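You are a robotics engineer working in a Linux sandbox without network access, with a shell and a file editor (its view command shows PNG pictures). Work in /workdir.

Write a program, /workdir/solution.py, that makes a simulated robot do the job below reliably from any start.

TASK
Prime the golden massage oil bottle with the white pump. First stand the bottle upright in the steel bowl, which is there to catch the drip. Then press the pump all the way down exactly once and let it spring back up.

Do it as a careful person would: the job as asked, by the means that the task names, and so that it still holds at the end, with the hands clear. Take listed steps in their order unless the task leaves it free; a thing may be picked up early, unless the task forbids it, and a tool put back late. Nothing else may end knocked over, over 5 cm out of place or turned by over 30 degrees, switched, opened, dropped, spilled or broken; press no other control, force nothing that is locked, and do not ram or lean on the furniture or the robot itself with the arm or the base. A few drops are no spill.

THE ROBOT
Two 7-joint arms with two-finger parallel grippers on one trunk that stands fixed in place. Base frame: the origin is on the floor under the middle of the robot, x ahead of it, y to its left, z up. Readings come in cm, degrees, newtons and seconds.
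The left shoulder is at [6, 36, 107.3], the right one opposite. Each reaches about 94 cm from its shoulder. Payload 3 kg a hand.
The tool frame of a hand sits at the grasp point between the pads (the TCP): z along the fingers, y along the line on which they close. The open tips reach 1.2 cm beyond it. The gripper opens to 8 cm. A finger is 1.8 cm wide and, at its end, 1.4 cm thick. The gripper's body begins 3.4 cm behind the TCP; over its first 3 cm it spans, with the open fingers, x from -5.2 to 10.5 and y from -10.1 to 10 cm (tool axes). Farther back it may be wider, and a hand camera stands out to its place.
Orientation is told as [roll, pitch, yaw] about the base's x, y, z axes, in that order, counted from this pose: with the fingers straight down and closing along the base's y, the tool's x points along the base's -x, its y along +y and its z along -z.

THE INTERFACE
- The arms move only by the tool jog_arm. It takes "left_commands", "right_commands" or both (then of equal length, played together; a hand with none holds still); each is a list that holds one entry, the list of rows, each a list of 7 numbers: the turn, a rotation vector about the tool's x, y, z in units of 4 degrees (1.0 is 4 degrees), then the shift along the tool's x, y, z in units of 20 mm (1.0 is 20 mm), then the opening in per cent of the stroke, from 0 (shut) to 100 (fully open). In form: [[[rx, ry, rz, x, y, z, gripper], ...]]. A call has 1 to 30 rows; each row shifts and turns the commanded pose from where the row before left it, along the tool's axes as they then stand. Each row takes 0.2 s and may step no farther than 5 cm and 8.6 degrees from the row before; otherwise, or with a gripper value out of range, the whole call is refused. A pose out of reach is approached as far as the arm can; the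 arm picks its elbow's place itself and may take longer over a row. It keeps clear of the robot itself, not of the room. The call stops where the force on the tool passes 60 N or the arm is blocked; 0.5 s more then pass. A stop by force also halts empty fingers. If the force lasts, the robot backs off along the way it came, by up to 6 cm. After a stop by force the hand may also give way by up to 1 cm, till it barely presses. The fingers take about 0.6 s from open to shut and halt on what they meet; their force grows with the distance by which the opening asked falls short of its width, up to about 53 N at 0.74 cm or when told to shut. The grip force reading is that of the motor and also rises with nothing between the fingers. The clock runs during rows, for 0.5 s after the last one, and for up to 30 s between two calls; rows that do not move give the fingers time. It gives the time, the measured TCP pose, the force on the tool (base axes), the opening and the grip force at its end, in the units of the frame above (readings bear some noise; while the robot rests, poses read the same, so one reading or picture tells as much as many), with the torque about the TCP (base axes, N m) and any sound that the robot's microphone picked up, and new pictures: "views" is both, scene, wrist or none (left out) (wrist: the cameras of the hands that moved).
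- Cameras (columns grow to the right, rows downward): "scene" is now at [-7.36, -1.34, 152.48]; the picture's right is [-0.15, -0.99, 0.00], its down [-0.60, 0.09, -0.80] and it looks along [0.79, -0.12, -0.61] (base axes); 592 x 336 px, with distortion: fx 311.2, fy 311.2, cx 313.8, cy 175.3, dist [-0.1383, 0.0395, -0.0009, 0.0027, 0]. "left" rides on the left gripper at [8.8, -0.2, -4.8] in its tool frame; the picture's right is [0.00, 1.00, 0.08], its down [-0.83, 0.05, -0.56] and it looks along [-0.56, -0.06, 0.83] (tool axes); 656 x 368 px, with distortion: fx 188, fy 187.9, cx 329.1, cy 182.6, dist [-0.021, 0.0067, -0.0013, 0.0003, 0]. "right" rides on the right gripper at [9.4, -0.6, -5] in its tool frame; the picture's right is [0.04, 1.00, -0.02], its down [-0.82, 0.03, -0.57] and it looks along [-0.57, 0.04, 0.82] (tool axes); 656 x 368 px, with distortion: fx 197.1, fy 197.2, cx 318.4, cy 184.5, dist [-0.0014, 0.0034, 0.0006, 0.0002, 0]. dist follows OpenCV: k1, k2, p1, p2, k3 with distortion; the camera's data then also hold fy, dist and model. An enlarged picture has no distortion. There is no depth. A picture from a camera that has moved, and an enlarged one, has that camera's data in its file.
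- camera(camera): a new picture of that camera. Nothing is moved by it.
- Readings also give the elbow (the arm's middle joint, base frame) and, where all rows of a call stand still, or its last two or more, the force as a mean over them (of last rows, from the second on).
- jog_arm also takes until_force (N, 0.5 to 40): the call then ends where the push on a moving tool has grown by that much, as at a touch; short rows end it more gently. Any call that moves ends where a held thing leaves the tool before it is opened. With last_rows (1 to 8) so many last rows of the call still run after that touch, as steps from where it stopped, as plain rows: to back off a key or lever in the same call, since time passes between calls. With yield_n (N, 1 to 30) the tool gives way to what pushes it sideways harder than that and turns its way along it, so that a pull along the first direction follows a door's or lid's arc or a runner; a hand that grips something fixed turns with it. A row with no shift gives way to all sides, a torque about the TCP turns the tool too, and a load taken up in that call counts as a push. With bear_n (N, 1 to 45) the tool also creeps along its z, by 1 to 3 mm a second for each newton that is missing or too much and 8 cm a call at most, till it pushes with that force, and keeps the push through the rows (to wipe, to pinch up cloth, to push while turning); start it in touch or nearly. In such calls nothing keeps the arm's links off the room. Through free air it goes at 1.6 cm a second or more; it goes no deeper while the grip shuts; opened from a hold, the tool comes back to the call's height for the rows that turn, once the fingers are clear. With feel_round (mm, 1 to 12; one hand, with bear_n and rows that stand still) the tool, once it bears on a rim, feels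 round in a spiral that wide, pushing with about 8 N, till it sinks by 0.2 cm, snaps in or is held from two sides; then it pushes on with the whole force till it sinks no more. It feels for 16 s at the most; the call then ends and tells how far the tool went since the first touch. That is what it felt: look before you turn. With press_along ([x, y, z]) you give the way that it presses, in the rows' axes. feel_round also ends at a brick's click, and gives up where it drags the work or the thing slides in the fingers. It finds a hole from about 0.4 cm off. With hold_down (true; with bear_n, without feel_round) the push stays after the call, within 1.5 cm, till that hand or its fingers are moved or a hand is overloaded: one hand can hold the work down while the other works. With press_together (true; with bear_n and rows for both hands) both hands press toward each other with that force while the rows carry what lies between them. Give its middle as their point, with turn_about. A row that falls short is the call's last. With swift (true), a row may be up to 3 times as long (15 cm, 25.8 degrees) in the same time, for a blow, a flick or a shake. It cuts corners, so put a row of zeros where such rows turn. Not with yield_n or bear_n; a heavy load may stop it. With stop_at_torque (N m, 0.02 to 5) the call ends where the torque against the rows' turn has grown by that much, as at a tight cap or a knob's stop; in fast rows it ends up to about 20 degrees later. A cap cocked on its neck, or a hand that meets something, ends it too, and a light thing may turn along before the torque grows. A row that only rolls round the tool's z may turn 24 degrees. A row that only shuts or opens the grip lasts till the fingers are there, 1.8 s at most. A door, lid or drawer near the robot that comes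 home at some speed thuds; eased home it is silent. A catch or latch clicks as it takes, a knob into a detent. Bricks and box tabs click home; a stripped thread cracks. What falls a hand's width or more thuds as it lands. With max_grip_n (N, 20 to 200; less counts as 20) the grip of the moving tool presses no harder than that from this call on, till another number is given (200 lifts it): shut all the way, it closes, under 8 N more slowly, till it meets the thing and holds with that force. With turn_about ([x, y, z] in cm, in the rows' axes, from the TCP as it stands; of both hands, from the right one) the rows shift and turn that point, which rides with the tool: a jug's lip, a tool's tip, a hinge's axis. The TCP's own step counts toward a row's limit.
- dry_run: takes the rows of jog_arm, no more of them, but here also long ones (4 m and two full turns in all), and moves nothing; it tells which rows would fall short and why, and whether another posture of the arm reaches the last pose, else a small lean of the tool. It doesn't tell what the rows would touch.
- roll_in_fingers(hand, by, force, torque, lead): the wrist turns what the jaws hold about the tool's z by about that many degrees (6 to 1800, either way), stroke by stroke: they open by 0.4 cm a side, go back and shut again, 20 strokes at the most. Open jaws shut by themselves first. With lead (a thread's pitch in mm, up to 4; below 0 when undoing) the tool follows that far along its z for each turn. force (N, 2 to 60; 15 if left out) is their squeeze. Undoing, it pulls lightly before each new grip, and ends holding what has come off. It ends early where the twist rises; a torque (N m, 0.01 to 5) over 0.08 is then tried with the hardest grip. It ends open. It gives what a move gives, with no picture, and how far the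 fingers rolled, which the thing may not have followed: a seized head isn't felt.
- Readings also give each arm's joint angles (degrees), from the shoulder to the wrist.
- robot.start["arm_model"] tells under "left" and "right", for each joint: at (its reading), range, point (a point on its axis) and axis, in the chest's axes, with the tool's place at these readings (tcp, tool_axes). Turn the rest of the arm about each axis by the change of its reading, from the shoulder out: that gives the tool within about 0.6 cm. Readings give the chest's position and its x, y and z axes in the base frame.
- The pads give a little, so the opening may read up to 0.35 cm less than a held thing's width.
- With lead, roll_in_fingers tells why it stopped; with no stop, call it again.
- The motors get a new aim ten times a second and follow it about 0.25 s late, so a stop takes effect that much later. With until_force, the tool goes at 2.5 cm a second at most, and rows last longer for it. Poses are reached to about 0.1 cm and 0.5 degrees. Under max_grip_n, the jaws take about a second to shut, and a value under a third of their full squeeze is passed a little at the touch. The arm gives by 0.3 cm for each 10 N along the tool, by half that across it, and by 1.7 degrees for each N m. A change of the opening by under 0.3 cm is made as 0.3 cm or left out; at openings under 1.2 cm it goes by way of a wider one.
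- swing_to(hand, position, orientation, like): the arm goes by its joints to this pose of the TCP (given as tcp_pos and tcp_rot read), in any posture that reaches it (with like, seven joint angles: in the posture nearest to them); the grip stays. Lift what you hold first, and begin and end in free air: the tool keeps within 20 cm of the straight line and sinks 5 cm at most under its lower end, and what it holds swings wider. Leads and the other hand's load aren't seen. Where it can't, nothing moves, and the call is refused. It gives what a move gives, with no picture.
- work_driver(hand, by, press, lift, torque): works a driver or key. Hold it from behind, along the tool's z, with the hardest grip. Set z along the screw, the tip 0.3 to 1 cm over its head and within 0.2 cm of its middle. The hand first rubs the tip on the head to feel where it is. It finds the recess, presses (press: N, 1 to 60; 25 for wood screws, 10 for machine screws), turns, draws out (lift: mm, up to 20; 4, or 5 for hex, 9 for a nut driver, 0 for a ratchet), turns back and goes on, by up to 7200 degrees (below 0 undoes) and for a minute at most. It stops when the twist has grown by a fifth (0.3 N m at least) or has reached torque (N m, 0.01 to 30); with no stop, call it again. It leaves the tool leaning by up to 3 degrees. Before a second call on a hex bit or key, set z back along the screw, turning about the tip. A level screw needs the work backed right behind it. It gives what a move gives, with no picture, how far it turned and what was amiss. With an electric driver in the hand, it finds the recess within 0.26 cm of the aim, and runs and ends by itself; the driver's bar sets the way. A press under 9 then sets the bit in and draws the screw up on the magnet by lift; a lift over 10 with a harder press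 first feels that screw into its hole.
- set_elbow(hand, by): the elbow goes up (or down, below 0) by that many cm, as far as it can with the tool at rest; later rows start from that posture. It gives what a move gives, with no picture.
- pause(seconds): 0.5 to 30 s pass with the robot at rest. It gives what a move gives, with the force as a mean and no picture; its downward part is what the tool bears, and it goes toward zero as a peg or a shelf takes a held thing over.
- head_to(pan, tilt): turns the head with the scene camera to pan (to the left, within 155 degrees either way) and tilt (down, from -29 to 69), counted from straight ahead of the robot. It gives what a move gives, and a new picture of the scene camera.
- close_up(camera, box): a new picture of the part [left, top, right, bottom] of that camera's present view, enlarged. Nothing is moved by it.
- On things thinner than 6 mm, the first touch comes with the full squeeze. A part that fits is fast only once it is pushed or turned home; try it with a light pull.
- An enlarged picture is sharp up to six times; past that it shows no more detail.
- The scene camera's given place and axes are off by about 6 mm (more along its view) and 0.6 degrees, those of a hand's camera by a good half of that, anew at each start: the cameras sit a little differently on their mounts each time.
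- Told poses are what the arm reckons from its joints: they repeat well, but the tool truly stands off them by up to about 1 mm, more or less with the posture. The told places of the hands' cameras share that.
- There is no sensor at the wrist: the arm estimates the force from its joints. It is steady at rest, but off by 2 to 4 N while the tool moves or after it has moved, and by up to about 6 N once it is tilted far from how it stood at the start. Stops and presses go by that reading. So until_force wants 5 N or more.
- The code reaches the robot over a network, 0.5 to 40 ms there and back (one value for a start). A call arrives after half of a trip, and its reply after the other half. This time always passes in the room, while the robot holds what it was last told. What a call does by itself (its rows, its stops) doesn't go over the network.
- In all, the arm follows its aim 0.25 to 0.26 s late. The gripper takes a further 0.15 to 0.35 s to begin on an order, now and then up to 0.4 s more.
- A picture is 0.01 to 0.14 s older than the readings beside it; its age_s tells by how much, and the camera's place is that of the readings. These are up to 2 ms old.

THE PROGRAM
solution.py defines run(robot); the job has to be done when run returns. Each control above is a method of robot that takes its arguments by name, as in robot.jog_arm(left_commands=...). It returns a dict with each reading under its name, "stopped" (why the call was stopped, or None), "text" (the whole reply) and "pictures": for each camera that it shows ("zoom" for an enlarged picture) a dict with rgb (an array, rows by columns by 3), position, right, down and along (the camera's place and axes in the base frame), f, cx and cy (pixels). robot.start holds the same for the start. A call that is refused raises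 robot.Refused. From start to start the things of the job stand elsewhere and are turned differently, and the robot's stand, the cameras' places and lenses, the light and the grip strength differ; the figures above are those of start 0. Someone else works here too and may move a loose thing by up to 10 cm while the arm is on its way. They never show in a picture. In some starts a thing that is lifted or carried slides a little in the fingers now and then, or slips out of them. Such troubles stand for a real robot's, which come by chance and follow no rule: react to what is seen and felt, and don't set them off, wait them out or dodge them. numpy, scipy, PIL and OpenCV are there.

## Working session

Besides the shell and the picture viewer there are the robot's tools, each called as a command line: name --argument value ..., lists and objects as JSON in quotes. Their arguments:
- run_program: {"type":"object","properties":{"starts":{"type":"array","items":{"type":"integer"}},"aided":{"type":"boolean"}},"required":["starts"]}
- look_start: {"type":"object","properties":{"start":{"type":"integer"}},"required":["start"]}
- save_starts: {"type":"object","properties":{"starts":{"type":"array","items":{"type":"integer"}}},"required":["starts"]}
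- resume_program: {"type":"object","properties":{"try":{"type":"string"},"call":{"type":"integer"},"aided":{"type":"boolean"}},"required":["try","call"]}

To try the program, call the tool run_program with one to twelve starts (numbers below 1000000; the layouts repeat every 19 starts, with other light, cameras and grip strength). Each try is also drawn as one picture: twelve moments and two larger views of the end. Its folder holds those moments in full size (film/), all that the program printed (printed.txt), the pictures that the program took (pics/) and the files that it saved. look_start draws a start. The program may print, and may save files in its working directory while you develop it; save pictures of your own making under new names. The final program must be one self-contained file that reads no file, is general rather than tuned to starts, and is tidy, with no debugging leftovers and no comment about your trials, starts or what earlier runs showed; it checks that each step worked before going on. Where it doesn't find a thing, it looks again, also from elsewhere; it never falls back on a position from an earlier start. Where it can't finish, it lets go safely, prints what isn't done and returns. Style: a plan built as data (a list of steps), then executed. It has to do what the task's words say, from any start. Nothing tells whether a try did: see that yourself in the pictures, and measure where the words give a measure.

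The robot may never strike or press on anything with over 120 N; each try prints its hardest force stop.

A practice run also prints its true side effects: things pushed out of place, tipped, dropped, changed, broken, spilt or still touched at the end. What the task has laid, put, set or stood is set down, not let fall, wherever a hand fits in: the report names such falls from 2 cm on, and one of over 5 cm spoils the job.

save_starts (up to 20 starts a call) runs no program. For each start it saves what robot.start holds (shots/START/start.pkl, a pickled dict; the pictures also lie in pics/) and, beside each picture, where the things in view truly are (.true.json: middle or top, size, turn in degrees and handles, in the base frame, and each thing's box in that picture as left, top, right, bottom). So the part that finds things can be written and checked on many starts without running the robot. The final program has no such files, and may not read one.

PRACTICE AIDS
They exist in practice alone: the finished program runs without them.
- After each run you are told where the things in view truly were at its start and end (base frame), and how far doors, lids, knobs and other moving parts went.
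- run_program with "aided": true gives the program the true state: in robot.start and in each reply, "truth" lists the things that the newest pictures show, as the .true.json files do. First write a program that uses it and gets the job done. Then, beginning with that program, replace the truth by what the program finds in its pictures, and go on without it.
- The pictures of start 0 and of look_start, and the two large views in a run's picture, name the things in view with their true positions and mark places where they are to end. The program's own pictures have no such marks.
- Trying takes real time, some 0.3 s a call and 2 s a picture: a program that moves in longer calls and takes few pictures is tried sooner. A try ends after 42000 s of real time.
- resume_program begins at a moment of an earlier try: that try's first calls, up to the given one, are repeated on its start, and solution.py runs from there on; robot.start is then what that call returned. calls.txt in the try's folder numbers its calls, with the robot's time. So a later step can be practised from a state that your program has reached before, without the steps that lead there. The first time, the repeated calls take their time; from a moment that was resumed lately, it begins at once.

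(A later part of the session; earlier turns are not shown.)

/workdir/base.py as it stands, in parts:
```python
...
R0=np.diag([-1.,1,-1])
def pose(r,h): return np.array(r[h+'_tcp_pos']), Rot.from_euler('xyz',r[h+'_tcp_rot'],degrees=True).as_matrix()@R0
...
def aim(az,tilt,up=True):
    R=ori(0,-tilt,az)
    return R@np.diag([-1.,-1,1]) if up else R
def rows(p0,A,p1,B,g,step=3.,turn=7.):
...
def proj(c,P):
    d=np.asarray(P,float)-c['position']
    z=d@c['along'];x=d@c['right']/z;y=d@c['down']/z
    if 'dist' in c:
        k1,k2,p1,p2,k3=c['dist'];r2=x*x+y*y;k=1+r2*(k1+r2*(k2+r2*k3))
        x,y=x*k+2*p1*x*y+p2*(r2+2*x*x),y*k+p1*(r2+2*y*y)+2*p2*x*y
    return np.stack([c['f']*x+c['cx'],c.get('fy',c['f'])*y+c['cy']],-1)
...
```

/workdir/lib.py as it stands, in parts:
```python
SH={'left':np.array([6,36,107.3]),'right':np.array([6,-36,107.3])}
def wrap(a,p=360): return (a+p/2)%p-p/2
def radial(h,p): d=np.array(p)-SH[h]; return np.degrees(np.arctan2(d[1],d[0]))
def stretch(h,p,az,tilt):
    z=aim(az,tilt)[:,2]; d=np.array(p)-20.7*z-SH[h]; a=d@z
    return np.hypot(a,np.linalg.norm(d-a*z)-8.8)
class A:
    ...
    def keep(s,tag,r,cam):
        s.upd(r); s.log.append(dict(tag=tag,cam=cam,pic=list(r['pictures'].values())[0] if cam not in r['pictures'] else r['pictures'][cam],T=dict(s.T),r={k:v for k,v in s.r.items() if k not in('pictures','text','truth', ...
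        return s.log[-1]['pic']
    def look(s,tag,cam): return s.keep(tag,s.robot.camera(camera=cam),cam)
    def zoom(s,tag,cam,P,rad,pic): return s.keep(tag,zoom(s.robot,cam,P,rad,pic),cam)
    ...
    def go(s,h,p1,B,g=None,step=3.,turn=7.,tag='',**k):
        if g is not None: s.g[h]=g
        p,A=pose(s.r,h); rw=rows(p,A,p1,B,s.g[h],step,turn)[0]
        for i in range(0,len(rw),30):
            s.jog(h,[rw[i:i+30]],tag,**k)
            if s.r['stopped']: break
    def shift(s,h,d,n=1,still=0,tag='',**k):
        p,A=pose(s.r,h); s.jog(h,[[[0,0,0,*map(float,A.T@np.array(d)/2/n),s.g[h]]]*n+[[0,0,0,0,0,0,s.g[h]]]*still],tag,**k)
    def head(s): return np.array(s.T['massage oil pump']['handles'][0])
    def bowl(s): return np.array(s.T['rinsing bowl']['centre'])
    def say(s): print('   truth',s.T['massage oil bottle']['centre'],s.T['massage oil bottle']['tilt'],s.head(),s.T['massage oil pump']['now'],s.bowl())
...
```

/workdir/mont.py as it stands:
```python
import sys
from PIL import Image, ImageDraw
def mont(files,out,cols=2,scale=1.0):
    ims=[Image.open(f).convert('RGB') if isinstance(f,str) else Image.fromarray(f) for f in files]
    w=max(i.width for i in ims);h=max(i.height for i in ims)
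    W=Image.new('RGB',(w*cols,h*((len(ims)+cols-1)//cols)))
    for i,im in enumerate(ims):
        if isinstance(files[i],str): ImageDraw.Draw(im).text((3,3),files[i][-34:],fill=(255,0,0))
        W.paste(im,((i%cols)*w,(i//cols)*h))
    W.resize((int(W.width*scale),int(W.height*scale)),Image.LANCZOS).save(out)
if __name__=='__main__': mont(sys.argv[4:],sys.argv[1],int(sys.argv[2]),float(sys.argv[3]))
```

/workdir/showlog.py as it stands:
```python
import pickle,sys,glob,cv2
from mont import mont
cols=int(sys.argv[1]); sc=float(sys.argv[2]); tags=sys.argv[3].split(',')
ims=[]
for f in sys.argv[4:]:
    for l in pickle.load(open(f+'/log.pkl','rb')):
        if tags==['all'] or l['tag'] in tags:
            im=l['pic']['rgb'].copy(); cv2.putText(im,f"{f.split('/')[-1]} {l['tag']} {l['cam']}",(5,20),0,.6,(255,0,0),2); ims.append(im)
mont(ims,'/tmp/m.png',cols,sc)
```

View /tmp/m.png

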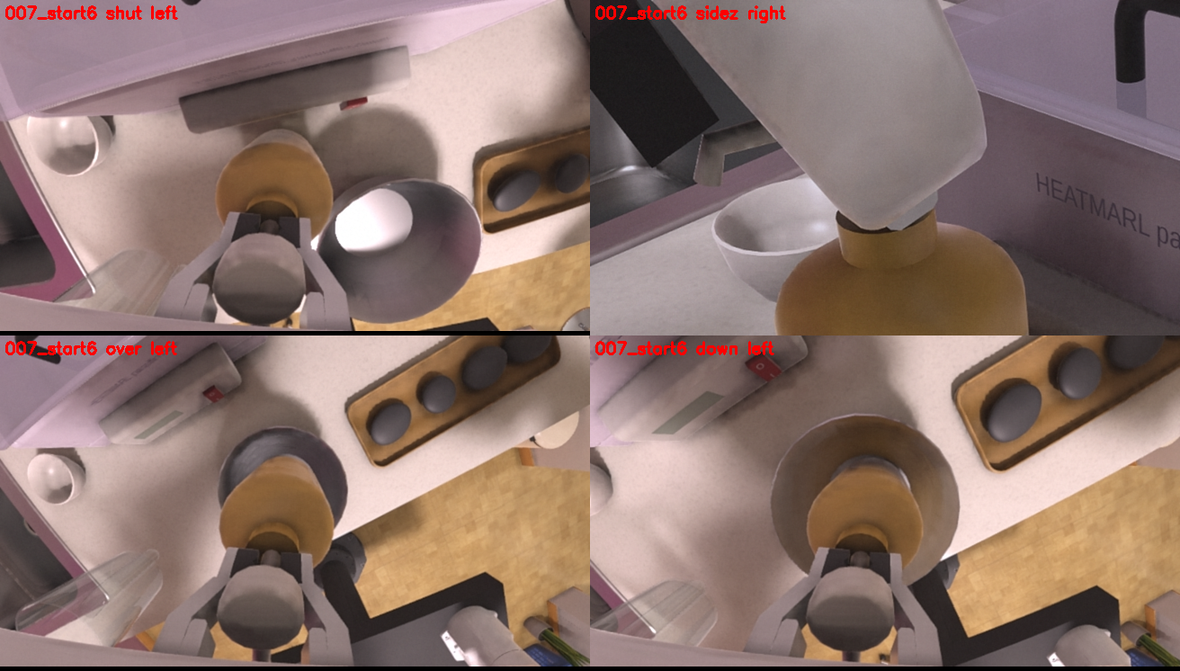

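```bash
cd /workdir; cat > kin.py <<'E'
from base import *
from scipy.optimize import least_squares
S=pickle.load(open('shots/0/start.pkl','rb')); M=S['arm_model']
def fk(h,q):
    m=M[h]; R=np.eye(3); t=np.zeros(3); pts=[]
    for a,p,q0,qi in zip(m['axis'],m['point'],m['at'],q):
        pts.append(R@p+t+[0,0,107.3])
        Ri=Rot.from_rotvec(np.array(a)*np.radians(qi-q0)).as_matrix()
        t=t+R@(p-Ri@p); R=R@Ri
    return R@m['tcp']+t+[0,0,107.3], R@np.array(m['tool_axes']).T, pts
def ik(h,p,R,q0,ey=None):
    def f(q):
        P,A,pts=fk(h,q); return np.r_[P-p,30*Rot.from_matrix(A.T@R).as_rotvec(),(0.001*(q-q0) if ey is None else [.1*(pts[3][1]-ey)])]
    r=least_squares(f,q0); return r.x,r.cost
if __name__=='__main__':
    print(fk('left',[42.8, 37.9, -27.6, 83.3, 25.6, 23.4, -189.8])[0])
    for p,az,t in [((48,44,126),-15,45),((50,42,125),-20,45),((52,42,125),-20,45)]:
        for ey in (50,55,60):
            q,c=ik('left',np.array(p),aim(az,t),np.array([-110,40,100,140,-60,30,-150.]),ey)
            print(p,ey,q.round(0),round(c,4),fk('left',q)[2][3].round(0), fk('right',q)[0].round(1))
    L=pickle.load(open('runs/003_start0/log.pkl','rb')); c1=L[5]['pictures']['right']
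    L=pickle.load(open('runs/002_start0/log.pkl','rb')); c2=L[2]['pictures']['left']; c3=L[3]['pictures']['left']
    obs=[(c1,((1105-721.6)/1.1,(1104-820.6)/1.1)),(c2,(483/1.2,(838-447.6)/1.2)),(c3,((1285-787.2)/1.2,(872-447.6)/1.2))]
    r=least_squares(lambda P:np.concatenate([proj(c,P)-u for c,u in obs]),[90,10,140.]); print(r.x,r.fun.round(1))
    obs=[(c2,(223/1.2,(775-447.6)/1.2)),(c3,((984-787.2)/1.2,(808-447.6)/1.2))]
    r=least_squares(lambda P:np.concatenate([proj(c,P)-u for c,u in obs]),[90,-50,140.]); print(r.x,r.fun.round(1))
E
python3 kin.py
```

```text
[ 83.17294348   7.26947825 107.29468153]
(48, 44, 126) 50 [-153.   55.  146.  146.  -20.   40. -190.] 0.0 [-12.  50. 131.] [ 48. -44. 126.]
(48, 44, 126) 55 [-143.   61.  140.  145.  -34.   44. -180.] 0.0 [-11.  55. 128.] [ 48. -44. 126.]
(48, 44, 126) 60 [-133.   69.  136.  144.  -48.   52. -171.] 0.0 [ -8.  60. 124.] [ 48. -44. 126.]
(50, 42, 125) 50 [-151.   51.  145.  145.  -15.   37. -196.] 0.0 [ -9.  50. 133.] [ 50. -42. 125.]
(50, 42, 125) 55 [-140.   57.  138.  144.  -30.   41. -185.] 0.0 [ -8.  55. 130.] [ 50. -42. 125.]
(50, 42, 125) 60 [-130.   65.  133.  143.  -45.   48. -175.] 0.0 [ -6.  60. 126.] [ 50. -42. 125.]
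(52, 42, 125) 50 [-148.   47.  143.  143.  -14.   35. -197.] 0.0 [ -7.  50. 134.] [ 52. -42. 125.]
(52, 42, 125) 55 [-138.   54.  136.  142.  -30.   39. -185.] 0.0 [ -6.  55. 131.] [ 52. -42. 125.]
(52, 42, 125) 60 [-128.   62.  131.  140.  -45.   46. -175.] 0.0 [ -5.  60. 127.] [ 52. -42. 125.]
[ 71.05312601  12.29364374 122.50127647] [-16.9  20.7 -11.2 -56.6   9.9  20.7]
[ 97.45093021 -66.43375919 144.8500586 ] [ 0.8  0.7 -0.7 -0.6]
```

```bash
cd /workdir; cat > aided2.py <<'E'
PARK={'left':([50,42,125],aim(-20,45)),'right':([50,-42,125],aim(20,45))}
LIKE=[-135,61,135,143,-38,45,-180]
def rpy(R): return [float(x) for x in Rot.from_matrix(R@R0).as_euler('xyz',degrees=True)]
def ready(a,h):
    a.r=a.robot.swing_to(hand=h,position=PARK[h][0],orientation=rpy(PARK[h][1]),like=LIKE); print('ready',h,a.r['time_s'],a.r[h+'_tcp_pos'],a.r[h+'_joint angles'],a.r['stopped'])
def dry(a,h,path):
    p,A=pose(a.r,h); rw=[]
    for q,B in path:
        rw+=rows(p,A,q,B,100,30,45)[0]; p,A=np.array(q),B
    return a.robot.dry_run(**{h+'_commands':[rw]})['text']
CAM=np.array([9,0,-5.])
def job(a,robot):
    for h in PARK: ready(a,h)
    a.r=robot.head_to(pan=0,tilt=35); c=a.keep('survey',a.r,'scene')
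    m=(a.head()+a.bowl())/2-[0,0,2]; a.zoom('surveyz','scene',m,14,c)
    for h in PARK: c=a.look('survey',h)
    for k in range(3):
        b=a.head(); w=a.bowl(); a.say()
        noz=a.T['massage oil bottle']['yaw']-90
        C=[]; g=b-[0,0,2.5]; top=np.array([*w[:2],g[2]+9.5])
        for hh in SH:
            for d in range(-60,61,5):
                az=radial(hh,b)+d; off=abs(wrap(az-noz,180)); toward=abs(wrap(az-noz))>90
                for tilt in (22,28,34,40,46):
                    if off>(15 if toward else 20+tilt) or toward and tilt>22: continue
                    st=max(stretch(hh,g+[0,0,9.5],az,tilt),stretch(hh,top,radial(hh,top),tilt))
                    C.append((round(max(0,st-68)**2+(d/15)**2+(off/(10 if toward else 25))**2+((tilt-28)/10)**2,1),hh,round(az),tilt,round(st,1),d,round(off)))
        C.sort()
        for c in C[:25]:
            _,hh,az,tilt=c[:4]; R=aim(az,tilt); R2=aim(radial(hh,top),tilt)
            t=dry(a,hh,[(b+[0,0,20]-R@CAM,R),(b+[0,0,12]-R@CAM,R),(g-5*R[:,2],R),(g,R),(g+[0,0,9.5],R),(top,R2),(top-[0,0,9.5],R2)])
            print('cand',[float(x) if not isinstance(x,str) else x for x in c],t[:150])
            if 'every row' in t: break
        else: return
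        if k and hh!=h: ready(a,h)
        h=hh; o='left' if h=='right' else 'right'
        if k==0:
            a.go(h,np.array([*w[:2],b[2]+17])-R2@CAM,R2,tag='bowl'); c=a.look('bowl',h); a.zoom('pads',h,pose(a.r,h)[0],4.2,c)
        a.go(h,b+[0,0,20]-R@CAM,R,tag='hover'); c=a.look('hover',h); a.say()
        if np.linalg.norm(a.head()-b)>.3: continue
        a.zoom('hoverz',h,b,6,c)
        a.go(h,b+[0,0,12]-R@CAM,R,tag='pre'); c=a.look('pre',h); a.say()
        if np.linalg.norm(a.head()-b)>.3: continue
        a.zoom('prez',h,b,4,c)
        a.go(h,g-6*R[:,2],R,step=1,tag='pre2'); a.go(h,g,R,step=.5,tag='at',until_force=8); c=a.look('at',h); a.say()
        if np.linalg.norm(a.head()-b)<.3: break
        a.go(h,g-10*R[:,2],R,tag='moved'); a.look('moved',h)
    print(a.r[h+'_joint angles'])
    a.g[h]=0; a.shift(h,[0,0,0],still=2,tag='shut',max_grip_n=200); a.look('shut',h); a.say()
    for dz in (1.5,8):
        a.shift(h,[0,0,dz],n=6,still=3,tag='lift')
    a.look('lifted',h); a.say()
    if a.r[h+'_width']<.5: return
    for k in range(2):
        w=a.bowl(); top=np.array([*w[:2],g[2]+9.5]); R=aim(radial(h,top),tilt)
        a.go(h,top,R,step=1.5,turn=4,tag='over'); a.look('over',h); a.say()
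        if np.linalg.norm(a.bowl()-w)<.3: break
    print(a.r[h+'_joint angles'])
    a.look('over',o); a.look('over','scene')
    if a.r[h+'_width']<.5: return
    a.go(h,top-[0,0,7.5],R,step=1,tag='low'); a.look('low',h); a.say()
    f0=a.r[h+'_wrist_force'][2]
    for k in range(14):
        a.shift(h,[0,0,-.25],still=3,tag='down')
        if a.r[h+'_wrist_force'][2]-f0>3: break
    a.g[h]=100; a.shift(h,[0,0,0],tag='open')
    a.go(h,pose(a.r,h)[0]-R[:,2]*7,R,step=1,tag='back'); a.go(h,np.array([*w[:2],b[2]+12.5])-R@CAM,R); c=a.look('placed',h); a.say()
    b=a.head(); a.zoom('placedz',h,b,4,c)
    tip=R@np.array([-.9,0,1.2])
    a.go(h,b+[0,0,2]-tip,R,g=0,step=1,tag='abovepump');a.go(h,b+[0,0,.5]-tip,R,g=0,step=1,tag='abovepump')
    f0=a.r[h+'_wrist_force'][2]
    for k in range(12):
        a.shift(h,[0,0,-.5],n=2,still=3,tag='press')
        if a.r[h+'_wrist_force'][2]-f0>42: break
    a.look('pressed',h); a.say()
    a.shift(h,[0,0,8],n=12,tag='up')
    a.go(h,*PARK[h],tag='park')
E
cat base.py lib.py aided2.py > solution.py; cat > summ.py <<'E'
import sys,re
for d in sys.argv[1:]:
    L=open(d+'/out.txt').read().split('\n'); print('==',d)
    for i,l in enumerate(L):
        if l.startswith(('cand','moved','[')) or ('None []' not in l and ' F ' in l): print('  ',l[:70] if l.startswith('moved') else l[:260])
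        if l.startswith(('shut','over','low')) and i+1<len(L):
            m=re.findall(r'-?\d+\.?\d*',l); t=re.findall(r'-?\d+\.?\d*',L[i+1])
            if 'truth' in L[i+1]: print('  ',l.split()[0],'w',m[10],'grip',m[11],'tilt',t[3],'head-tcp',[round(float(t[4+j])-float(m[1+j]),1) for j in range(3)])
E
```

```text
(no output)
```

run_program --starts '[3,6,10,11,12,14,15,16,17,18,20,23]' --aided true

```text
start 3: the program ran to its end; ended at 79 s after 58 calls; force stops 0; side effects: none; picture: runs/008_start3/film.png
truly, at the start (base frame, cm): massage oil bottle middle [81.5, 3.1, 97.0], turned 56.0 degrees; rinsing bowl middle [79.3, -11.9, 93.7], turned 108.0 degrees; massage oil pump middle [82.1, 2.7, 107.0], slid to -0.0 (shut 0.0, open 1.3); measuring jug middle [74.6, 17.3, 97.4], turned -31.0 degrees
truly, at the end (base frame, cm): massage oil bottle middle [79.4, -12.0, 97.5], turned 52.0 degrees; rinsing bowl middle [79.3, -11.9, 93.7], turned 108.0 degrees; massage oil pump middle [79.9, -12.4, 107.5], slid to -0.0 (shut 0.0, open 1.3); massage stone middle [74.2, -40.7, 91.6], turned 102.0 degrees; massage stone middle [74.9, -48.2, 91.5], turned 109.0 degrees; massage stone middle [73.6, -32.6, 91.4], turned 99.0 degrees; stone tray middle [74.6, -44.5, 90.8], turned 94.0 degrees; measuring jug middle [74.6, 17.3, 97.4], turned -31.0 degrees; massage stone middle [75.4, -56.3, 91.5], turned 92.0 degrees
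truly, parts that move: massage oil pump slides from 0 (shut) to 13 (open) mm: -0 at the start, -0 to 13 on the way, -0 at the end; paraffin bath power switch turns from -7 (shut) to 7 (open) degrees: -7 at the start, -7 to -7 on the way, -7 at the end; paraffin bath lid turns from 0 (shut) to 92 (open) degrees: -0 at the start, -0 to -0 on the way, -0 at the end; stone heater dial turns from 0 (shut) to 140 (open) degrees: 0 at the start, 0 to 0 on the way, 0 at the end

start 6: the program ran to its end; ended at 86 s after 69 calls; force stops 0; side effects: oil pump is still touched; picture: runs/008_start6/film.png
truly, at the start (base frame, cm): massage oil bottle middle [80.8, 14.3, 97.0], turned -104.0 degrees; rinsing bowl middle [73.3, -3.6, 93.7], turned -7.0 degrees; massage oil pump middle [80.1, 14.5, 107.1], slid to -0.0 (shut 0.0, open 1.3); measuring jug middle [69.9, 27.5, 97.4], turned -71.0 degrees; massage stone middle [75.2, -22.1, 91.4], turned 102.0 degrees
truly, at the end (base frame, cm): massage oil bottle middle [53.8, 40.6, 117.2], turned -107.0 degrees; rinsing bowl middle [70.0, -5.6, 93.7], turned -12.0 degrees; massage oil pump middle [48.9, 42.3, 125.8], slid to -0.0 (shut 0.0, open 1.3); measuring jug middle [69.9, 27.5, 97.4], turned -71.0 degrees; massage stone middle [77.3, -37.6, 91.6], turned 112.0 degrees; massage stone middle [78.3, -45.6, 91.6], turned 95.0 degrees; massage stone middle [76.3, -30.1, 91.6], turned 105.0 degrees; stone tray middle [76.8, -33.9, 90.9], turned 97.0 degrees
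truly, parts that move: massage oil pump slides from 0 (shut) to 13 (open) mm: -0 at the start, -0 to 0.4 on the way, -0 at the end; paraffin bath power switch turns from -7 (shut) to 7 (open) degrees: -7 at the start, -7 to -7 on the way, -7 at the end; paraffin bath lid turns from 0 (shut) to 92 (open) degrees: -0 at the start, -0 to -0 on the way, -0 at the end; stone heater dial turns from 0 (shut) to 140 (open) degrees: 0 at the start, 0 to 0 on the way, 0 at the end

start 10: the program ran to its end; ended at 70 s after 55 calls; force stops 0; side effects: none; picture: runs/008_start10/film.png
truly, at the start (base frame, cm): massage oil bottle middle [75.1, 7.9, 98.1], turned 159.0 degrees; rinsing bowl middle [67.6, -9.4, 94.7], turned 90.0 degrees; massage oil pump middle [75.4, 8.5, 108.1], slid to -0.0 (shut 0.0, open 1.3); measuring jug middle [70.3, 25.4, 98.5], turned -86.0 degrees
truly, at the end (base frame, cm): massage oil bottle middle [67.5, -9.5, 98.6], turned 140.0 degrees; rinsing bowl middle [67.6, -9.4, 94.7], turned 90.0 degrees; massage oil pump middle [68.0, -9.0, 108.6], slid to -0.0 (shut 0.0, open 1.3); measuring jug middle [70.3, 25.4, 98.5], turned -86.0 degrees; massage stone middle [69.3, -38.3, 92.8], turned 101.0 degrees; massage stone middle [69.8, -45.8, 92.6], turned 109.0 degrees; stone tray middle [69.5, -42.0, 91.9], turned 95.0 degrees; massage stone middle [68.4, -30.2, 92.4], turned 100.0 degrees; massage stone middle [70.4, -53.8, 92.6], turned 92.0 degrees; stone heater dial middle [83.1, -40.8, 95.2], turned to 0.0 degrees (shut 0.0, open 140.0)
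truly, parts that move: massage oil pump slides from 0 (shut) to 13 (open) mm: -0 at the start, -0 to 13 on the way, -0 at the end; stone heater dial turns from 0 (shut) to 140 (open) degrees: 0 at the start, 0 to 0 on the way, 0 at the end; paraffin bath power switch turns from -7 (shut) to 7 (open) degrees: -7 at the start, -7 to -7 on the way, -7 at the end; paraffin bath lid turns from 0 (shut) to 92 (open) degrees: -0 at the start, -0 to -0 on the way, -0 at the end

start 11: the program ran to its end; ended at 34 s after 24 calls; force stops 0; side effects: none; picture: runs/008_start11/film.png
truly, at the start (base frame, cm): massage oil bottle middle [68.1, 0.7, 97.8], turned -1.0 degrees; rinsing bowl middle [70.5, -14.8, 94.5], turned -3.0 degrees; massage oil pump middle [68.1, 0.1, 107.9], slid to -0.0 (shut 0.0, open 1.3); measuring jug middle [73.1, 16.8, 98.2], turned -127.0 degrees; massage stone middle [72.2, -35.3, 92.3], turned 92.0 degrees
truly, at the end (base frame, cm): massage oil bottle middle [68.4, 0.3, 97.8], turned -2.0 degrees; rinsing bowl middle [70.5, -14.8, 94.5], turned -3.0 degrees; massage oil pump middle [68.3, -0.3, 107.9], slid to -0.0 (shut 0.0, open 1.3); measuring jug middle [73.1, 16.8, 98.2], turned -127.0 degrees; paraffin bath power switch middle [84.9, -11.8, 95.2], turned to -7.0 degrees (shut -7.0, open 7.0); paraffin bath lid middle [97.5, -6.6, 104.7], turned to -0.0 degrees (shut 0.0, open 92.0); oil bowl middle [87.0, 16.7, 92.8], turned 145.0 degrees; paraffin bath middle [96.2, -6.7, 97.5], turned -89.0 degrees; massage stone middle [71.8, -43.4, 92.4], turned 95.0 degrees; massage stone middle [71.5, -51.0, 92.4], turned 102.0 degrees; massage stone middle [72.2, -35.3, 92.3], turned 92.0 degrees; stone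 tray middle [71.7, -47.2, 91.7], turned 87.0 degrees; stone heater dial middle [79.2, -46.3, 95.0], turned to 0.0 degrees (shut 0.0, open 140.0); massage stone middle [71.0, -59.0, 92.5], turned 84.0 degrees
truly, parts that move: massage oil pump slides from 0 (shut) to 13 (open) mm: -0 at the start, -0 to 0.1 on the way, -0 at the end; stone heater dial turns from 0 (shut) to 140 (open) degrees: 0 at the start, 0 to 0 on the way, 0 at the end; paraffin bath power switch turns from -7 (shut) to 7 (open) degrees: -7 at the start, -7 to -7 on the way, -7 at the end; paraffin bath lid turns from 0 (shut) to 92 (open) degrees: -0 at the start, -0 to -0 on the way, -0 at the end

start 12: the program ran to its end; ended at 74 s after 57 calls; force stops 0; side effects: oil pump is still touched; picture: runs/008_start12/film.png
truly, at the start (base frame, cm): massage oil bottle middle [70.6, 5.1, 98.8], turned 98.0 degrees; rinsing bowl middle [75.4, -9.4, 95.5], turned -89.0 degrees; massage oil pump middle [71.2, 5.2, 108.9], slid to -0.0 (shut 0.0, open 1.3); massage stone middle [69.4, -31.1, 93.3], turned 89.0 degrees; massage stone middle [68.9, -39.2, 93.5], turned 90.0 degrees
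truly, at the end (base frame, cm): massage oil bottle middle [52.5, -41.1, 116.7], turned 95.0 degrees; rinsing bowl middle [72.2, -8.3, 95.5], turned -83.0 degrees; massage oil pump middle [50.4, -42.1, 126.4], slid to -0.0 (shut 0.0, open 1.3); massage stone middle [68.0, -46.7, 93.4], turned 99.0 degrees; massage stone middle [68.9, -39.2, 93.5], turned 90.0 degrees; stone tray middle [68.3, -42.9, 92.7], turned 84.0 degrees; massage stone middle [67.1, -54.6, 93.5], turned 82.0 degrees; massage stone middle [69.4, -31.1, 93.3], turned 89.0 degrees; measuring jug middle [77.8, 23.6, 99.2], turned -21.0 degrees; stone heater dial middle [80.3, -44.5, 96.0], turned to 0.0 degrees (shut 0.0, open 140.0)
truly, parts that move: massage oil pump slides from 0 (shut) to 13 (open) mm: -0 at the start, -0 to -0 on the way, -0 at the end; stone heater dial turns from 0 (shut) to 140 (open) degrees: 0 at the start, 0 to 0 on the way, 0 at the end; paraffin bath power switch turns from -7 (shut) to 7 (open) degrees: -7 at the start, -7 to -7 on the way, -7 at the end; paraffin bath lid turns from 0 (shut) to 92 (open) degrees: -0 at the start, -0 to -0 on the way, -0 at the end

start 14: the program ran to its end; ended at 76 s after 57 calls; force stops 0; side effects: none; picture: runs/008_start14/film.png
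truly, at the start (base frame, cm): massage oil bottle middle [76.6, 9.4, 97.8], turned -163.0 degrees; rinsing bowl middle [79.9, -6.2, 94.5], turned 72.0 degrees; massage oil pump middle [76.5, 10.1, 107.8], slid to -0.0 (shut 0.0, open 1.3); measuring jug middle [74.1, 23.2, 98.2], turned -35.0 degrees
truly, at the end (base frame, cm): massage oil bottle middle [80.0, -6.1, 98.3], turned 166.0 degrees; rinsing bowl middle [79.9, -6.2, 94.5], turned 72.0 degrees; massage oil pump middle [80.2, -5.5, 108.3], slid to -0.0 (shut 0.0, open 1.3); massage stone middle [72.6, -39.5, 92.4], turned 110.0 degrees; measuring jug middle [74.1, 23.2, 98.2], turned -35.0 degrees; massage stone middle [73.2, -47.5, 92.3], turned 93.0 degrees; massage stone middle [71.8, -31.9, 92.3], turned 103.0 degrees; stone tray middle [72.2, -35.7, 91.6], turned 95.0 degrees; massage stone middle [71.0, -23.9, 92.2], turned 100.0 degrees
truly, parts that move: massage oil pump slides from 0 (shut) to 13 (open) mm: -0 at the start, -0 to 13 on the way, -0 at the end; paraffin bath power switch turns from -7 (shut) to 7 (open) degrees: -7 at the start, -7 to -7 on the way, -7 at the end; paraffin bath lid turns from 0 (shut) to 92 (open) degrees: -0 at the start, -0 to -0 on the way, -0 at the end; stone heater dial turns from 0 (shut) to 140 (open) degrees: 0 at the start, 0 to 0 on the way, 0 at the end

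start 15: the program ran to its end; ended at 78 s after 58 calls; force stops 0; side effects: none; picture: runs/008_start15/film.png
truly, at the start (base frame, cm): massage oil bottle middle [67.5, -1.3, 98.6], turned -4.0 degrees; rinsing bowl middle [76.8, -15.2, 95.2], turned 66.0 degrees; massage oil pump middle [67.5, -1.9, 108.6], slid to -0.0 (shut 0.0, open 1.3)
truly, at the end (base frame, cm): massage oil bottle middle [76.9, -15.4, 99.1], turned 11.0 degrees; rinsing bowl middle [76.8, -15.2, 95.2], turned 66.0 degrees; massage oil pump middle [77.0, -16.0, 109.1], slid to -0.0 (shut 0.0, open 1.3); massage stone middle [64.0, -41.8, 93.2], turned 89.0 degrees; massage stone middle [63.0, -49.3, 93.2], turned 98.0 degrees; stone tray middle [63.4, -45.5, 92.4], turned 83.0 degrees; massage stone middle [64.7, -33.7, 93.0], turned 88.0 degrees; massage stone middle [62.0, -57.3, 93.1], turned 81.0 degrees; stone heater dial middle [77.7, -47.8, 95.7], turned to 0.0 degrees (shut 0.0, open 140.0)
truly, parts that move: massage oil pump slides from 0 (shut) to 13 (open) mm: -0 at the start, -0 to 13 on the way, -0 at the end; stone heater dial turns from 0 (shut) to 140 (open) degrees: 0 at the start, 0 to 0 on the way, 0 at the end; paraffin bath power switch turns from -7 (shut) to 7 (open) degrees: -7 at the start, -7 to -7 on the way, -7 at the end; paraffin bath lid turns from 0 (shut) to 92 (open) degrees: -0 at the start, -0 to -0 on the way, -0 at the end

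start 16: the program ran to its end; ended at 69 s after 55 calls; force stops 0; side effects: none; picture: runs/008_start16/film.png
truly, at the start (base frame, cm): massage oil bottle middle [65.4, 13.1, 98.7], turned -163.0 degrees; rinsing bowl middle [65.9, -3.5, 95.4], turned 165.0 degrees; massage oil pump middle [65.2, 13.7, 108.7], slid to -0.0 (shut 0.0, open 1.3); measuring jug middle [68.9, 28.6, 99.1], turned -83.0 degrees
truly, at the end (base frame, cm): massage oil bottle middle [65.9, -3.4, 99.2], turned 165.0 degrees; rinsing bowl middle [65.9, -3.5, 95.4], turned 165.0 degrees; massage oil pump middle [66.0, -2.8, 109.2], slid to -0.0 (shut 0.0, open 1.3); measuring jug middle [68.9, 28.6, 99.1], turned -83.0 degrees; massage stone middle [69.0, -44.4, 93.4], turned 86.0 degrees; massage stone middle [69.3, -36.4, 93.2], turned 103.0 degrees; stone tray middle [69.3, -32.6, 92.6], turned 89.0 degrees; massage stone middle [69.6, -28.9, 93.4], turned 94.0 degrees; stone heater dial middle [77.5, -34.6, 95.9], turned to 0.0 degrees (shut 0.0, open 140.0); massage stone middle [69.4, -20.8, 93.2], turned 94.0 degrees; treatment timer minute key middle [67.0, -67.0, 94.3], slid to -0.0 (shut 0.0, open 0.2); treatment timer clear key middle [67.1, -69.7, 94.3], slid to -0.0 (shut 0.0, open 0.2)
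truly, parts that move: massage oil pump slides from 0 (shut) to 13 (open) mm: -0 at the start, -0 to 13 on the way, -0 at the end; stone heater dial turns from 0 (shut) to 140 (open) degrees: 0 at the start, 0 to 0 on the way, 0 at the end; treatment timer minute key slides from 0 (shut) to 2 (open) mm: -0 at the start, -0 to -0 on the way, -0 at the end; treatment timer clear key slides from 0 (shut) to 2 (open) mm: -0 at the start, -0 to -0 on the way, -0 at the end; paraffin bath power switch turns from -7 (shut) to 7 (open) degrees: -7 at the start, -7 to -7 on the way, -7 at the end; paraffin bath lid turns from 0 (shut) to 92 (open) degrees: -0 at the start, -0 to -0 on the way, -0 at the end

start 17: the program ran to its end; ended at 76 s after 57 calls; force stops 0; side effects: oil pump is still touched; picture: runs/008_start17/film.png
truly, at the start (base frame, cm): massage oil bottle middle [62.0, 4.7, 97.0], turned 179.0 degrees; rinsing bowl middle [70.9, -11.2, 93.7], turned -180.0 degrees; massage oil pump middle [62.0, 5.3, 107.0], slid to -0.0 (shut 0.0, open 1.3)
truly, at the end (base frame, cm): massage oil bottle middle [52.8, -41.1, 116.8], turned 137.0 degrees; rinsing bowl middle [70.5, -14.7, 93.7], turned 179.0 degrees; massage oil pump middle [50.2, -41.6, 126.5], slid to -0.0 (shut 0.0, open 1.3); massage stone middle [65.8, -45.9, 91.5], turned 99.0 degrees; massage stone middle [66.5, -38.3, 91.5], turned 92.0 degrees; stone tray middle [66.2, -42.1, 90.8], turned 84.0 degrees; massage stone middle [65.0, -53.8, 91.7], turned 82.0 degrees; measuring jug middle [71.3, 24.6, 97.4], turned -119.0 degrees; massage stone middle [67.2, -30.3, 91.5], turned 89.0 degrees; stone heater dial middle [78.9, -43.2, 94.1], turned to 0.0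 degrees (shut 0.0, open 140.0)
truly, parts that move: massage oil pump slides from 0 (shut) to 13 (open) mm: -0 at the start, -0 to -0 on the way, -0 at the end; stone heater dial turns from 0 (shut) to 140 (open) degrees: 0 at the start, 0 to 0 on the way, 0 at the end; paraffin bath power switch turns from -7 (shut) to 7 (open) degrees: -7 at the start, -7 to -7 on the way, -7 at the end; paraffin bath lid turns from 0 (shut) to 92 (open) degrees: -0 at the start, -0 to -0 on the way, -0 at the end

start 18: the program ran to its end; ended at 69 s after 55 calls; force stops 0; side effects: none; picture: runs/008_start18/film.png
truly, at the start (base frame, cm): massage oil bottle middle [71.3, -5.3, 97.2], turned -171.0 degrees; rinsing bowl middle [63.9, -21.5, 93.9], turned -28.0 degrees; massage oil pump middle [71.2, -4.6, 107.2], slid to -0.0 (shut 0.0, open 1.3); measuring jug middle [66.2, 12.9, 97.6], turned -74.0 degrees
truly, at the end (base frame, cm): massage oil bottle middle [64.5, -21.3, 97.7], turned 158.0 degrees; rinsing bowl middle [63.9, -21.5, 93.9], turned -28.0 degrees; massage oil pump middle [64.7, -20.7, 107.7], slid to -0.0 (shut 0.0, open 1.3); massage stone middle [62.5, -47.8, 91.8], turned 84.0 degrees; massage stone middle [64.3, -40.0, 91.7], turned 81.0 degrees; massage stone middle [60.7, -55.2, 91.8], turned 91.0 degrees; stone tray middle [61.6, -51.5, 91.1], turned 76.0 degrees; stone heater dial middle [73.3, -53.3, 94.4], turned to 0.0 degrees (shut 0.0, open 140.0); massage stone middle [58.7, -63.0, 91.8], turned 74.0 degrees; measuring jug middle [66.2, 12.9, 97.6], turned -74.0 degrees
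truly, parts that move: massage oil pump slides from 0 (shut) to 13 (open) mm: -0 at the start, -0 to 13 on the way, -0 at the end; stone heater dial turns from 0 (shut) to 140 (open) degrees: 0 at the start, 0 to 0 on the way, 0 at the end; paraffin bath power switch turns from -7 (shut) to 7 (open) degrees: -7 at the start, -7 to -7 on the way, -7 at the end; paraffin bath lid turns from 0 (shut) to 92 (open) degrees: -0 at the start, -0 to -0 on the way, -0 at the end

start 20: the program ran to its end; ended at 80 s after 71 calls; force stops 0; side effects: none; picture: runs/008_start20/film.png
truly, at the start (base frame, cm): massage oil bottle middle [76.4, 2.1, 97.4], turned -76.0 degrees; rinsing bowl middle [62.8, -11.8, 94.0], turned -75.0 degrees; massage oil pump middle [75.7, 1.9, 107.4], slid to -0.0 (shut 0.0, open 1.3); measuring jug middle [62.4, 19.4, 97.8], turned -38.0 degrees
truly, at the end (base frame, cm): massage oil bottle middle [63.0, -11.9, 97.9], turned -75.0 degrees; rinsing bowl middle [62.8, -11.8, 94.0], turned -75.0 degrees; massage oil pump middle [62.4, -12.0, 107.9], slid to -0.0 (shut 0.0, open 1.3); measuring jug middle [62.4, 19.4, 97.8], turned -38.0 degrees; massage stone middle [65.9, -34.4, 91.8], turned 109.0 degrees; massage stone middle [68.0, -42.1, 92.0], turned 112.0 degrees; massage stone middle [69.9, -49.5, 91.9], turned 119.0 degrees; stone tray middle [68.9, -45.8, 91.2], turned 104.0 degrees; stone heater dial middle [79.0, -42.9, 94.5], turned to 0.0 degrees (shut 0.0, open 140.0); massage stone middle [71.7, -57.3, 92.0], turned 102.0 degrees
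truly, parts that move: massage oil pump slides from 0 (shut) to 13 (open) mm: -0 at the start, -0 to 13 on the way, -0 at the end; stone heater dial turns from 0 (shut) to 140 (open) degrees: 0 at the start, 0 to 0 on the way, 0 at the end; paraffin bath power switch turns from -7 (shut) to 7 (open) degrees: -7 at the start, -7 to -7 on the way, -7 at the end; paraffin bath lid turns from 0 (shut) to 92 (open) degrees: -0 at the start, -0 to -0 on the way, -0 at the end

start 23: the program ran to its end; ended at 76 s after 57 calls; force stops 0; side effects: none; picture: runs/008_start23/film.png
truly, at the start (base frame, cm): massage oil bottle middle [78.1, 6.5, 96.9], turned 32.0 degrees; rinsing bowl middle [76.8, -9.7, 93.6], turned 114.0 degrees; massage oil pump middle [78.5, 6.0, 106.9], slid to -0.0 (shut 0.0, open 1.3); massage stone middle [70.1, -28.5, 91.3], turned 112.0 degrees
truly, at the end (base frame, cm): massage oil bottle middle [76.9, -9.6, 97.4], turned 31.0 degrees; rinsing bowl middle [76.8, -9.7, 93.6], turned 114.0 degrees; massage oil pump middle [77.3, -10.1, 107.4], slid to -0.0 (shut 0.0, open 1.3); measuring jug middle [71.4, 25.3, 97.3], turned -69.0 degrees; massage stone middle [72.8, -36.2, 91.5], turned 113.0 degrees; massage stone middle [70.1, -28.5, 91.3], turned 112.0 degrees; massage stone middle [74.9, -43.4, 91.4], turned 122.0 degrees; stone tray middle [73.8, -39.8, 90.7], turned 107.0 degrees; massage stone middle [77.3, -51.1, 91.4], turned 105.0 degrees
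truly, parts that move: massage oil pump slides from 0 (shut) to 13 (open) mm: -0 at the start, -0 to 13 on the way, -0 at the end; paraffin bath power switch turns from -7 (shut) to 7 (open) degrees: -7 at the start, -7 to -7 on the way, -7 at the end; paraffin bath lid turns from 0 (shut) to 92 (open) degrees: -0 at the start, -0 to -0 on the way, -0 at the end; stone heater dial turns from 0 (shut) to 140 (open) degrees: 0 at the start, 0 to 0 on the way, 0 at the end
```

```bash
cd /workdir; python3 summ.py runs/008_*; head -3 runs/008_start3/out.txt
```

```text
== runs/008_start10
   cand [1.8, 'right', 42.0, 28.0, 68.5, 10.0, 27.0] every row is in reach
   [-124.2, -42.9, 144.7, 72.5, 38.3, 46.2, -209.0]
   shut w 0.92 grip 53.5 tilt 0 head-tcp [0.0, -0.1, 2.5]
   over w 0.92 grip 53.0 tilt 0 head-tcp [-0.0, -0.1, 2.5]
   [-104.0, -9.1, 124.9, 108.0, 12.4, 39.2, -188.2]
   low w 0.92 grip 53.0 tilt 0 head-tcp [0.0, -0.1, 2.5]
== runs/008_start11
   cand [4.7, 'left', -45.0, 28.0, 68.5, -15.0, 46.0] every row is in reach
   at 27.0 left [66.76, 1.74, 109.75] [-0.4, 27.9, 135.3] F [1.0, 0.4, 0.4] w 8.0 0.1 None ['left hand out of reach, approached as far as the arm can: row 6 (row 6: joint 3, 7 at its end (1 is at the shoulder); short by 0.6 cm and 1.0 degrees)']
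   [-135.3, -13.7, 162.9, 106.4, 19.3, 34.8, -209.1]
   shut w 0.0 grip 29.3 tilt 0 head-tcp [1.6, -1.5, -0.9]
== runs/008_start12
   cand [0.7, 'right', 27.0, 28.0, 63.7, -5.0, 19.0] every row is in reach
   [-7.0, 37.0, 50.5, 88.6, -44.8, 43.6, -149.5]
   shut w 0.93 grip 29.1 tilt 0 head-tcp [-0.1, 0.0, 2.6]
   over w 1.04 grip 30.1 tilt 4 head-tcp [-0.2, -0.0, 2.3]
   [-24.8, 29.1, 57.5, 87.9, -33.8, 49.5, -162.1]
   low w 1.03 grip 30.2 tilt 4 head-tcp [-0.2, -0.0, 2.3]
== runs/008_start14
   cand [7.9, 'right', 53.0, 40.0, 67.3, 20.0, 54.0] every row is in reach
   [-6.1, 55.0, 56.3, 74.3, -42.5, 33.6, -184.2]
   shut w 0.92 grip 43.6 tilt 0 head-tcp [0.1, 0.1, 2.5]
   over w 0.92 grip 43.9 tilt 0 head-tcp [0.2, 0.0, 2.5]
   [-16.7, 35.4, 50.5, 83.4, -42.9, 36.3, -157.2]
   low w 0.92 grip 43.4 tilt 0 head-tcp [0.2, 0.1, 2.5]
== runs/008_start15
   cand [8.3, 'left', -51.0, 46.0, 68.6, -20.0, 43.0] every row is in reach
   [-27.5, 33.8, 60.7, 111.9, -36.0, 9.8, -180.1]
   shut w 0.95 grip 59.7 tilt 0 head-tcp [-0.1, -0.0, 2.5]
   over w 0.94 grip 59.1 tilt 1 head-tcp [-0.1, 0.0, 2.6]
   [12.1, 48.1, 40.6, 59.8, -42.5, 36.6, -161.6]
   low w 0.94 grip 59.1 tilt 1 head-tcp [-0.1, -0.1, 2.6]
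== runs/008_start16
   cand [5.4, 'right', 60.0, 28.0, 64.7, 20.0, 47.0] every row is in reach
   [-9.1, 47.2, 64.3, 86.1, -43.2, 46.1, -180.3]
   shut w 0.94 grip 45.3 tilt 0 head-tcp [-0.1, -0.0, 2.5]
   over w 0.93 grip 45.0 tilt 0 head-tcp [-0.1, -0.0, 2.5]
   [-38.5, 21.9, 75.4, 103.4, -31.9, 45.6, -160.4]
   low w 0.93 grip 45.1 tilt 0 head-tcp [-0.0, -0.0, 2.5]
== runs/008_start17
   cand [3.3, 'right', 51.0, 28.0, 56.5, 15.0, 38.0] every row is in reach
   [-18.4, 26.5, 57.9, 109.9, -26.5, 30.1, -179.7]
   shut w 0.92 grip 49.5 tilt 0 head-tcp [-0.0, 0.0, 2.5]
   over w 0.99 grip 49.6 tilt 4 head-tcp [-0.2, -0.1, 2.3]
   [-29.6, 16.3, 55.2, 103.2, -21.1, 40.3, -166.7]
   low w 0.99 grip 50.4 tilt 4 head-tcp [-0.2, -0.0, 2.3]
== runs/008_start18
   cand [6.8, 'right', 45.0, 34.0, 57.7, 20.0, 54.0] every row is in reach
   [-27.6, 31.9, 56.9, 106.2, -28.0, 25.1, -185.4]
   shut w 0.99 grip 37.9 tilt 0 head-tcp [0.0, 0.1, 2.5]
   over w 1.01 grip 38.1 tilt 1 head-tcp [-0.0, -0.1, 2.4]
   [-104.2, 16.8, 120.5, 127.3, -29.4, 29.9, -159.4]
   low w 0.99 grip 38.5 tilt 2 head-tcp [-0.1, -0.1, 2.4]
== runs/008_start20
   cand [1.4, 'right', 18.0, 22.0, 68.6, -10.0, 4.0] every row is in reach
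   at 21.7 right [75.33, 1.8, 109.01] [-0.5, 22.5, -162.0] F [1.6, -0.7, 3.1] w 7.99 0.2 stopped in row 8 (right hand): the force on the tool changed by as much as was asked; the commanded pose now lies on the row's line, as far along as the tool got ["stopped in
   moved 22.9 right [72.8, 1.02, 114.9] [0.2, 21.8, -162.2] F [1.8, 0.6, 
   cand [4.3, 'left', 3.0, 22.0, 63.9, 25.0, 11.0] left hand would fall short: row 2, 3, 4, 5, 6, 7, 8 (row 2: the arm would meet the other arm; short by 11.8 cm and 10.0 degrees; no clear posture reac
   cand [4.7, 'left', 8.0, 22.0, 64.2, 30.0, 6.0] left hand would fall short: row 2, 3, 4, 5, 6, 7, 8, 9 (row 2: the arm would meet the other arm; short by 12.7 cm and 12.0 degrees; no clear posture r
   cand [5.8, 'left', 13.0, 22.0, 64.6, 35.0, 1.0] left hand would fall short: row 2, 3, 4, 5, 6, 7, 8, 9 (row 2: the arm would meet the other arm; short by 13.7 cm and 14.0 degrees; no clear posture r
   cand [7.7, 'left', 18.0, 22.0, 65.0, 40.0, 4.0] left hand would fall short: row 2, 3, 4, 5, 6, 7, 8, 9 (row 2: the arm would meet the other arm; short by 14.5 cm and 16.0 degrees; no clear posture r
   cand [8.9, 'right', 23.0, 22.0, 70.7, -10.0, 9.0] every row is in reach
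   [-121.0, -50.5, 136.5, 62.5, 33.6, 56.6, -182.5]
   shut w 0.91 grip 48.8 tilt 0 head-tcp [-0.0, -0.1, 2.5]
   over w 0.91 grip 49.6 tilt 0 head-tcp [-0.0, -0.1, 2.5]
   [-89.9, 4.2, 114.1, 115.3, -5.5, 44.4, -176.4]
   low w 0.91 grip 49.7 tilt 0 head-tcp [-0.0, -0.0, 2.5]
== runs/008_start23
   cand [2.0, 'left', -32.0, 34.0, 68.3, -10.0, 26.0] every row is in reach
   [-17.6, 38.9, 47.8, 91.2, -37.8, 30.5, -169.2]
   shut w 0.94 grip 57.2 tilt 0 head-tcp [-0.0, 0.1, 2.5]
   over w 0.94 grip 57.1 tilt 1 head-tcp [0.0, 0.1, 2.5]
   [6.4, 46.2, 44.9, 61.7, -40.0, 50.0, -163.8]
   low w 0.94 grip 57.0 tilt 1 head-tcp [0.0, 0.1, 2.5]
== runs/008_start3
   cand [3.6, 'left', -29.0, 46.0, 68.4, -5.0, 5.0] every row is in reach
   [-9.3, 43.7, 39.8, 85.0, -47.9, 17.7, -157.5]
   shut w 0.94 grip 55.5 tilt 0 head-tcp [0.1, 0.0, 2.5]
   over w 0.94 grip 56.3 tilt 1 head-tcp [0.1, 0.0, 2.5]
   [8.5, 49.6, 42.0, 60.4, -45.6, 35.3, -159.9]
   low w 0.94 grip 55.9 tilt 1 head-tcp [0.0, 0.1, 2.5]
== runs/008_start6
   cand [0.4, 'left', -16.0, 22.0, 66.5, 0.0, 2.0] every row is in reach
   moved 26.6 left [77.25, 15.37, 114.94] [0.3, 21.8, 163.8] F [1.0, 0.3,
   cand [0.4, 'left', -16.0, 22.0, 66.5, 0.0, 2.0] every row is in reach
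   [-119.1, -35.3, 125.4, 94.1, 39.5, 45.9, -202.5]
   shut w 0.93 grip 31.3 tilt 0 head-tcp [-0.0, -0.0, 2.5]
   over w 1.05 grip 31.8 tilt 4 head-tcp [-0.2, 0.1, 2.2]
   [-116.5, -39.2, 129.6, 70.2, 35.1, 62.1, -195.8]
   low w 1.02 grip 32.4 tilt 4 head-tcp [-0.2, 0.0, 2.2]
ready left 5.7 [50.0, 42.05, 124.97] [-131.7, 64.1, 133.6, 143.1, -43.1, 46.3, -176.6] None
ready right 11.1 [49.98, -42.04, 124.97] [-132.0, 63.9, 133.7, 143.1, -42.6, 46.2, -177.0] None
   truth [81.5, 3.1, 97.0] 0 [ 81.5   3.1 108. ] -0.0 [ 79.3 -11.9  93.7]
```

```bash
cd /workdir; sed -n '/^low/,$p' runs/008_start12/out.txt | sed 's/None \[\]//' | cut -c1-200 | sed -n '7,19p;29,36p'; python3 showlog.py 3 0.7 shut,low,placed,pressed runs/008_start12 runs/008_start17
```

```text
down 42.1 right [75.37, -9.37, 108.3] [-0.3, 28.2, -159.4] F [1.6, 1.1, 1.7] w 0.98 30.0 
open 44.3 right [75.39, -9.46, 108.23] [0.1, 28.0, -159.2] F [-0.7, -1.3, -1.6] w 7.95 0.0 
back 46.4 right [72.45, -10.63, 114.1] [0.1, 27.9, -158.9] F [1.6, -0.6, -5.1] w 7.96 0.1 
 47.1 right [70.2, -11.45, 113.77] [0.1, 28.0, -158.9] F [1.6, 0.0, -5.6] w 7.96 0.1 
   truth [70.2, -7.8, 105.0] 7 [ 69.1  -8.7 115.9] -0.0 [74.5 -8.1 95.5]
abovepump 49.0 right [69.23, -8.63, 119.59] [-0.4, 28.1, -159.3] F [1.4, -2.0, -7.0] w 1.04 30.0 
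abovepump 49.9 right [69.3, -8.67, 117.84] [-0.4, 28.1, -159.3] F [0.1, -0.1, -2.5] w 1.04 30.0 
press 51.4 right [69.27, -8.66, 117.39] [-0.4, 28.1, -159.3] F [1.5, 1.7, -4.5] w 1.04 30.3 
press 52.9 right [69.27, -8.62, 116.88] [0.1, 27.9, -159.1] F [-0.4, 0.0, -3.8] w 1.03 29.9 
press 54.4 right [69.26, -8.62, 116.37] [0.1, 27.9, -159.1] F [-1.5, -1.8, -4.5] w 1.02 29.8 
press 55.9 right [69.26, -8.61, 115.87] [0.1, 27.9, -159.1] F [0.9, 0.7, -4.1] w 1.02 29.7 
press 57.4 right [69.25, -8.62, 115.37] [0.1, 27.9, -159.1] F [-0.9, 2.2, -3.9] w 1.01 29.7 
press 58.9 right [69.25, -8.62, 114.83] [0.1, 27.9, -159.1] F [-1.3, 0.8, -3.9] w 1.0 29.7 
```

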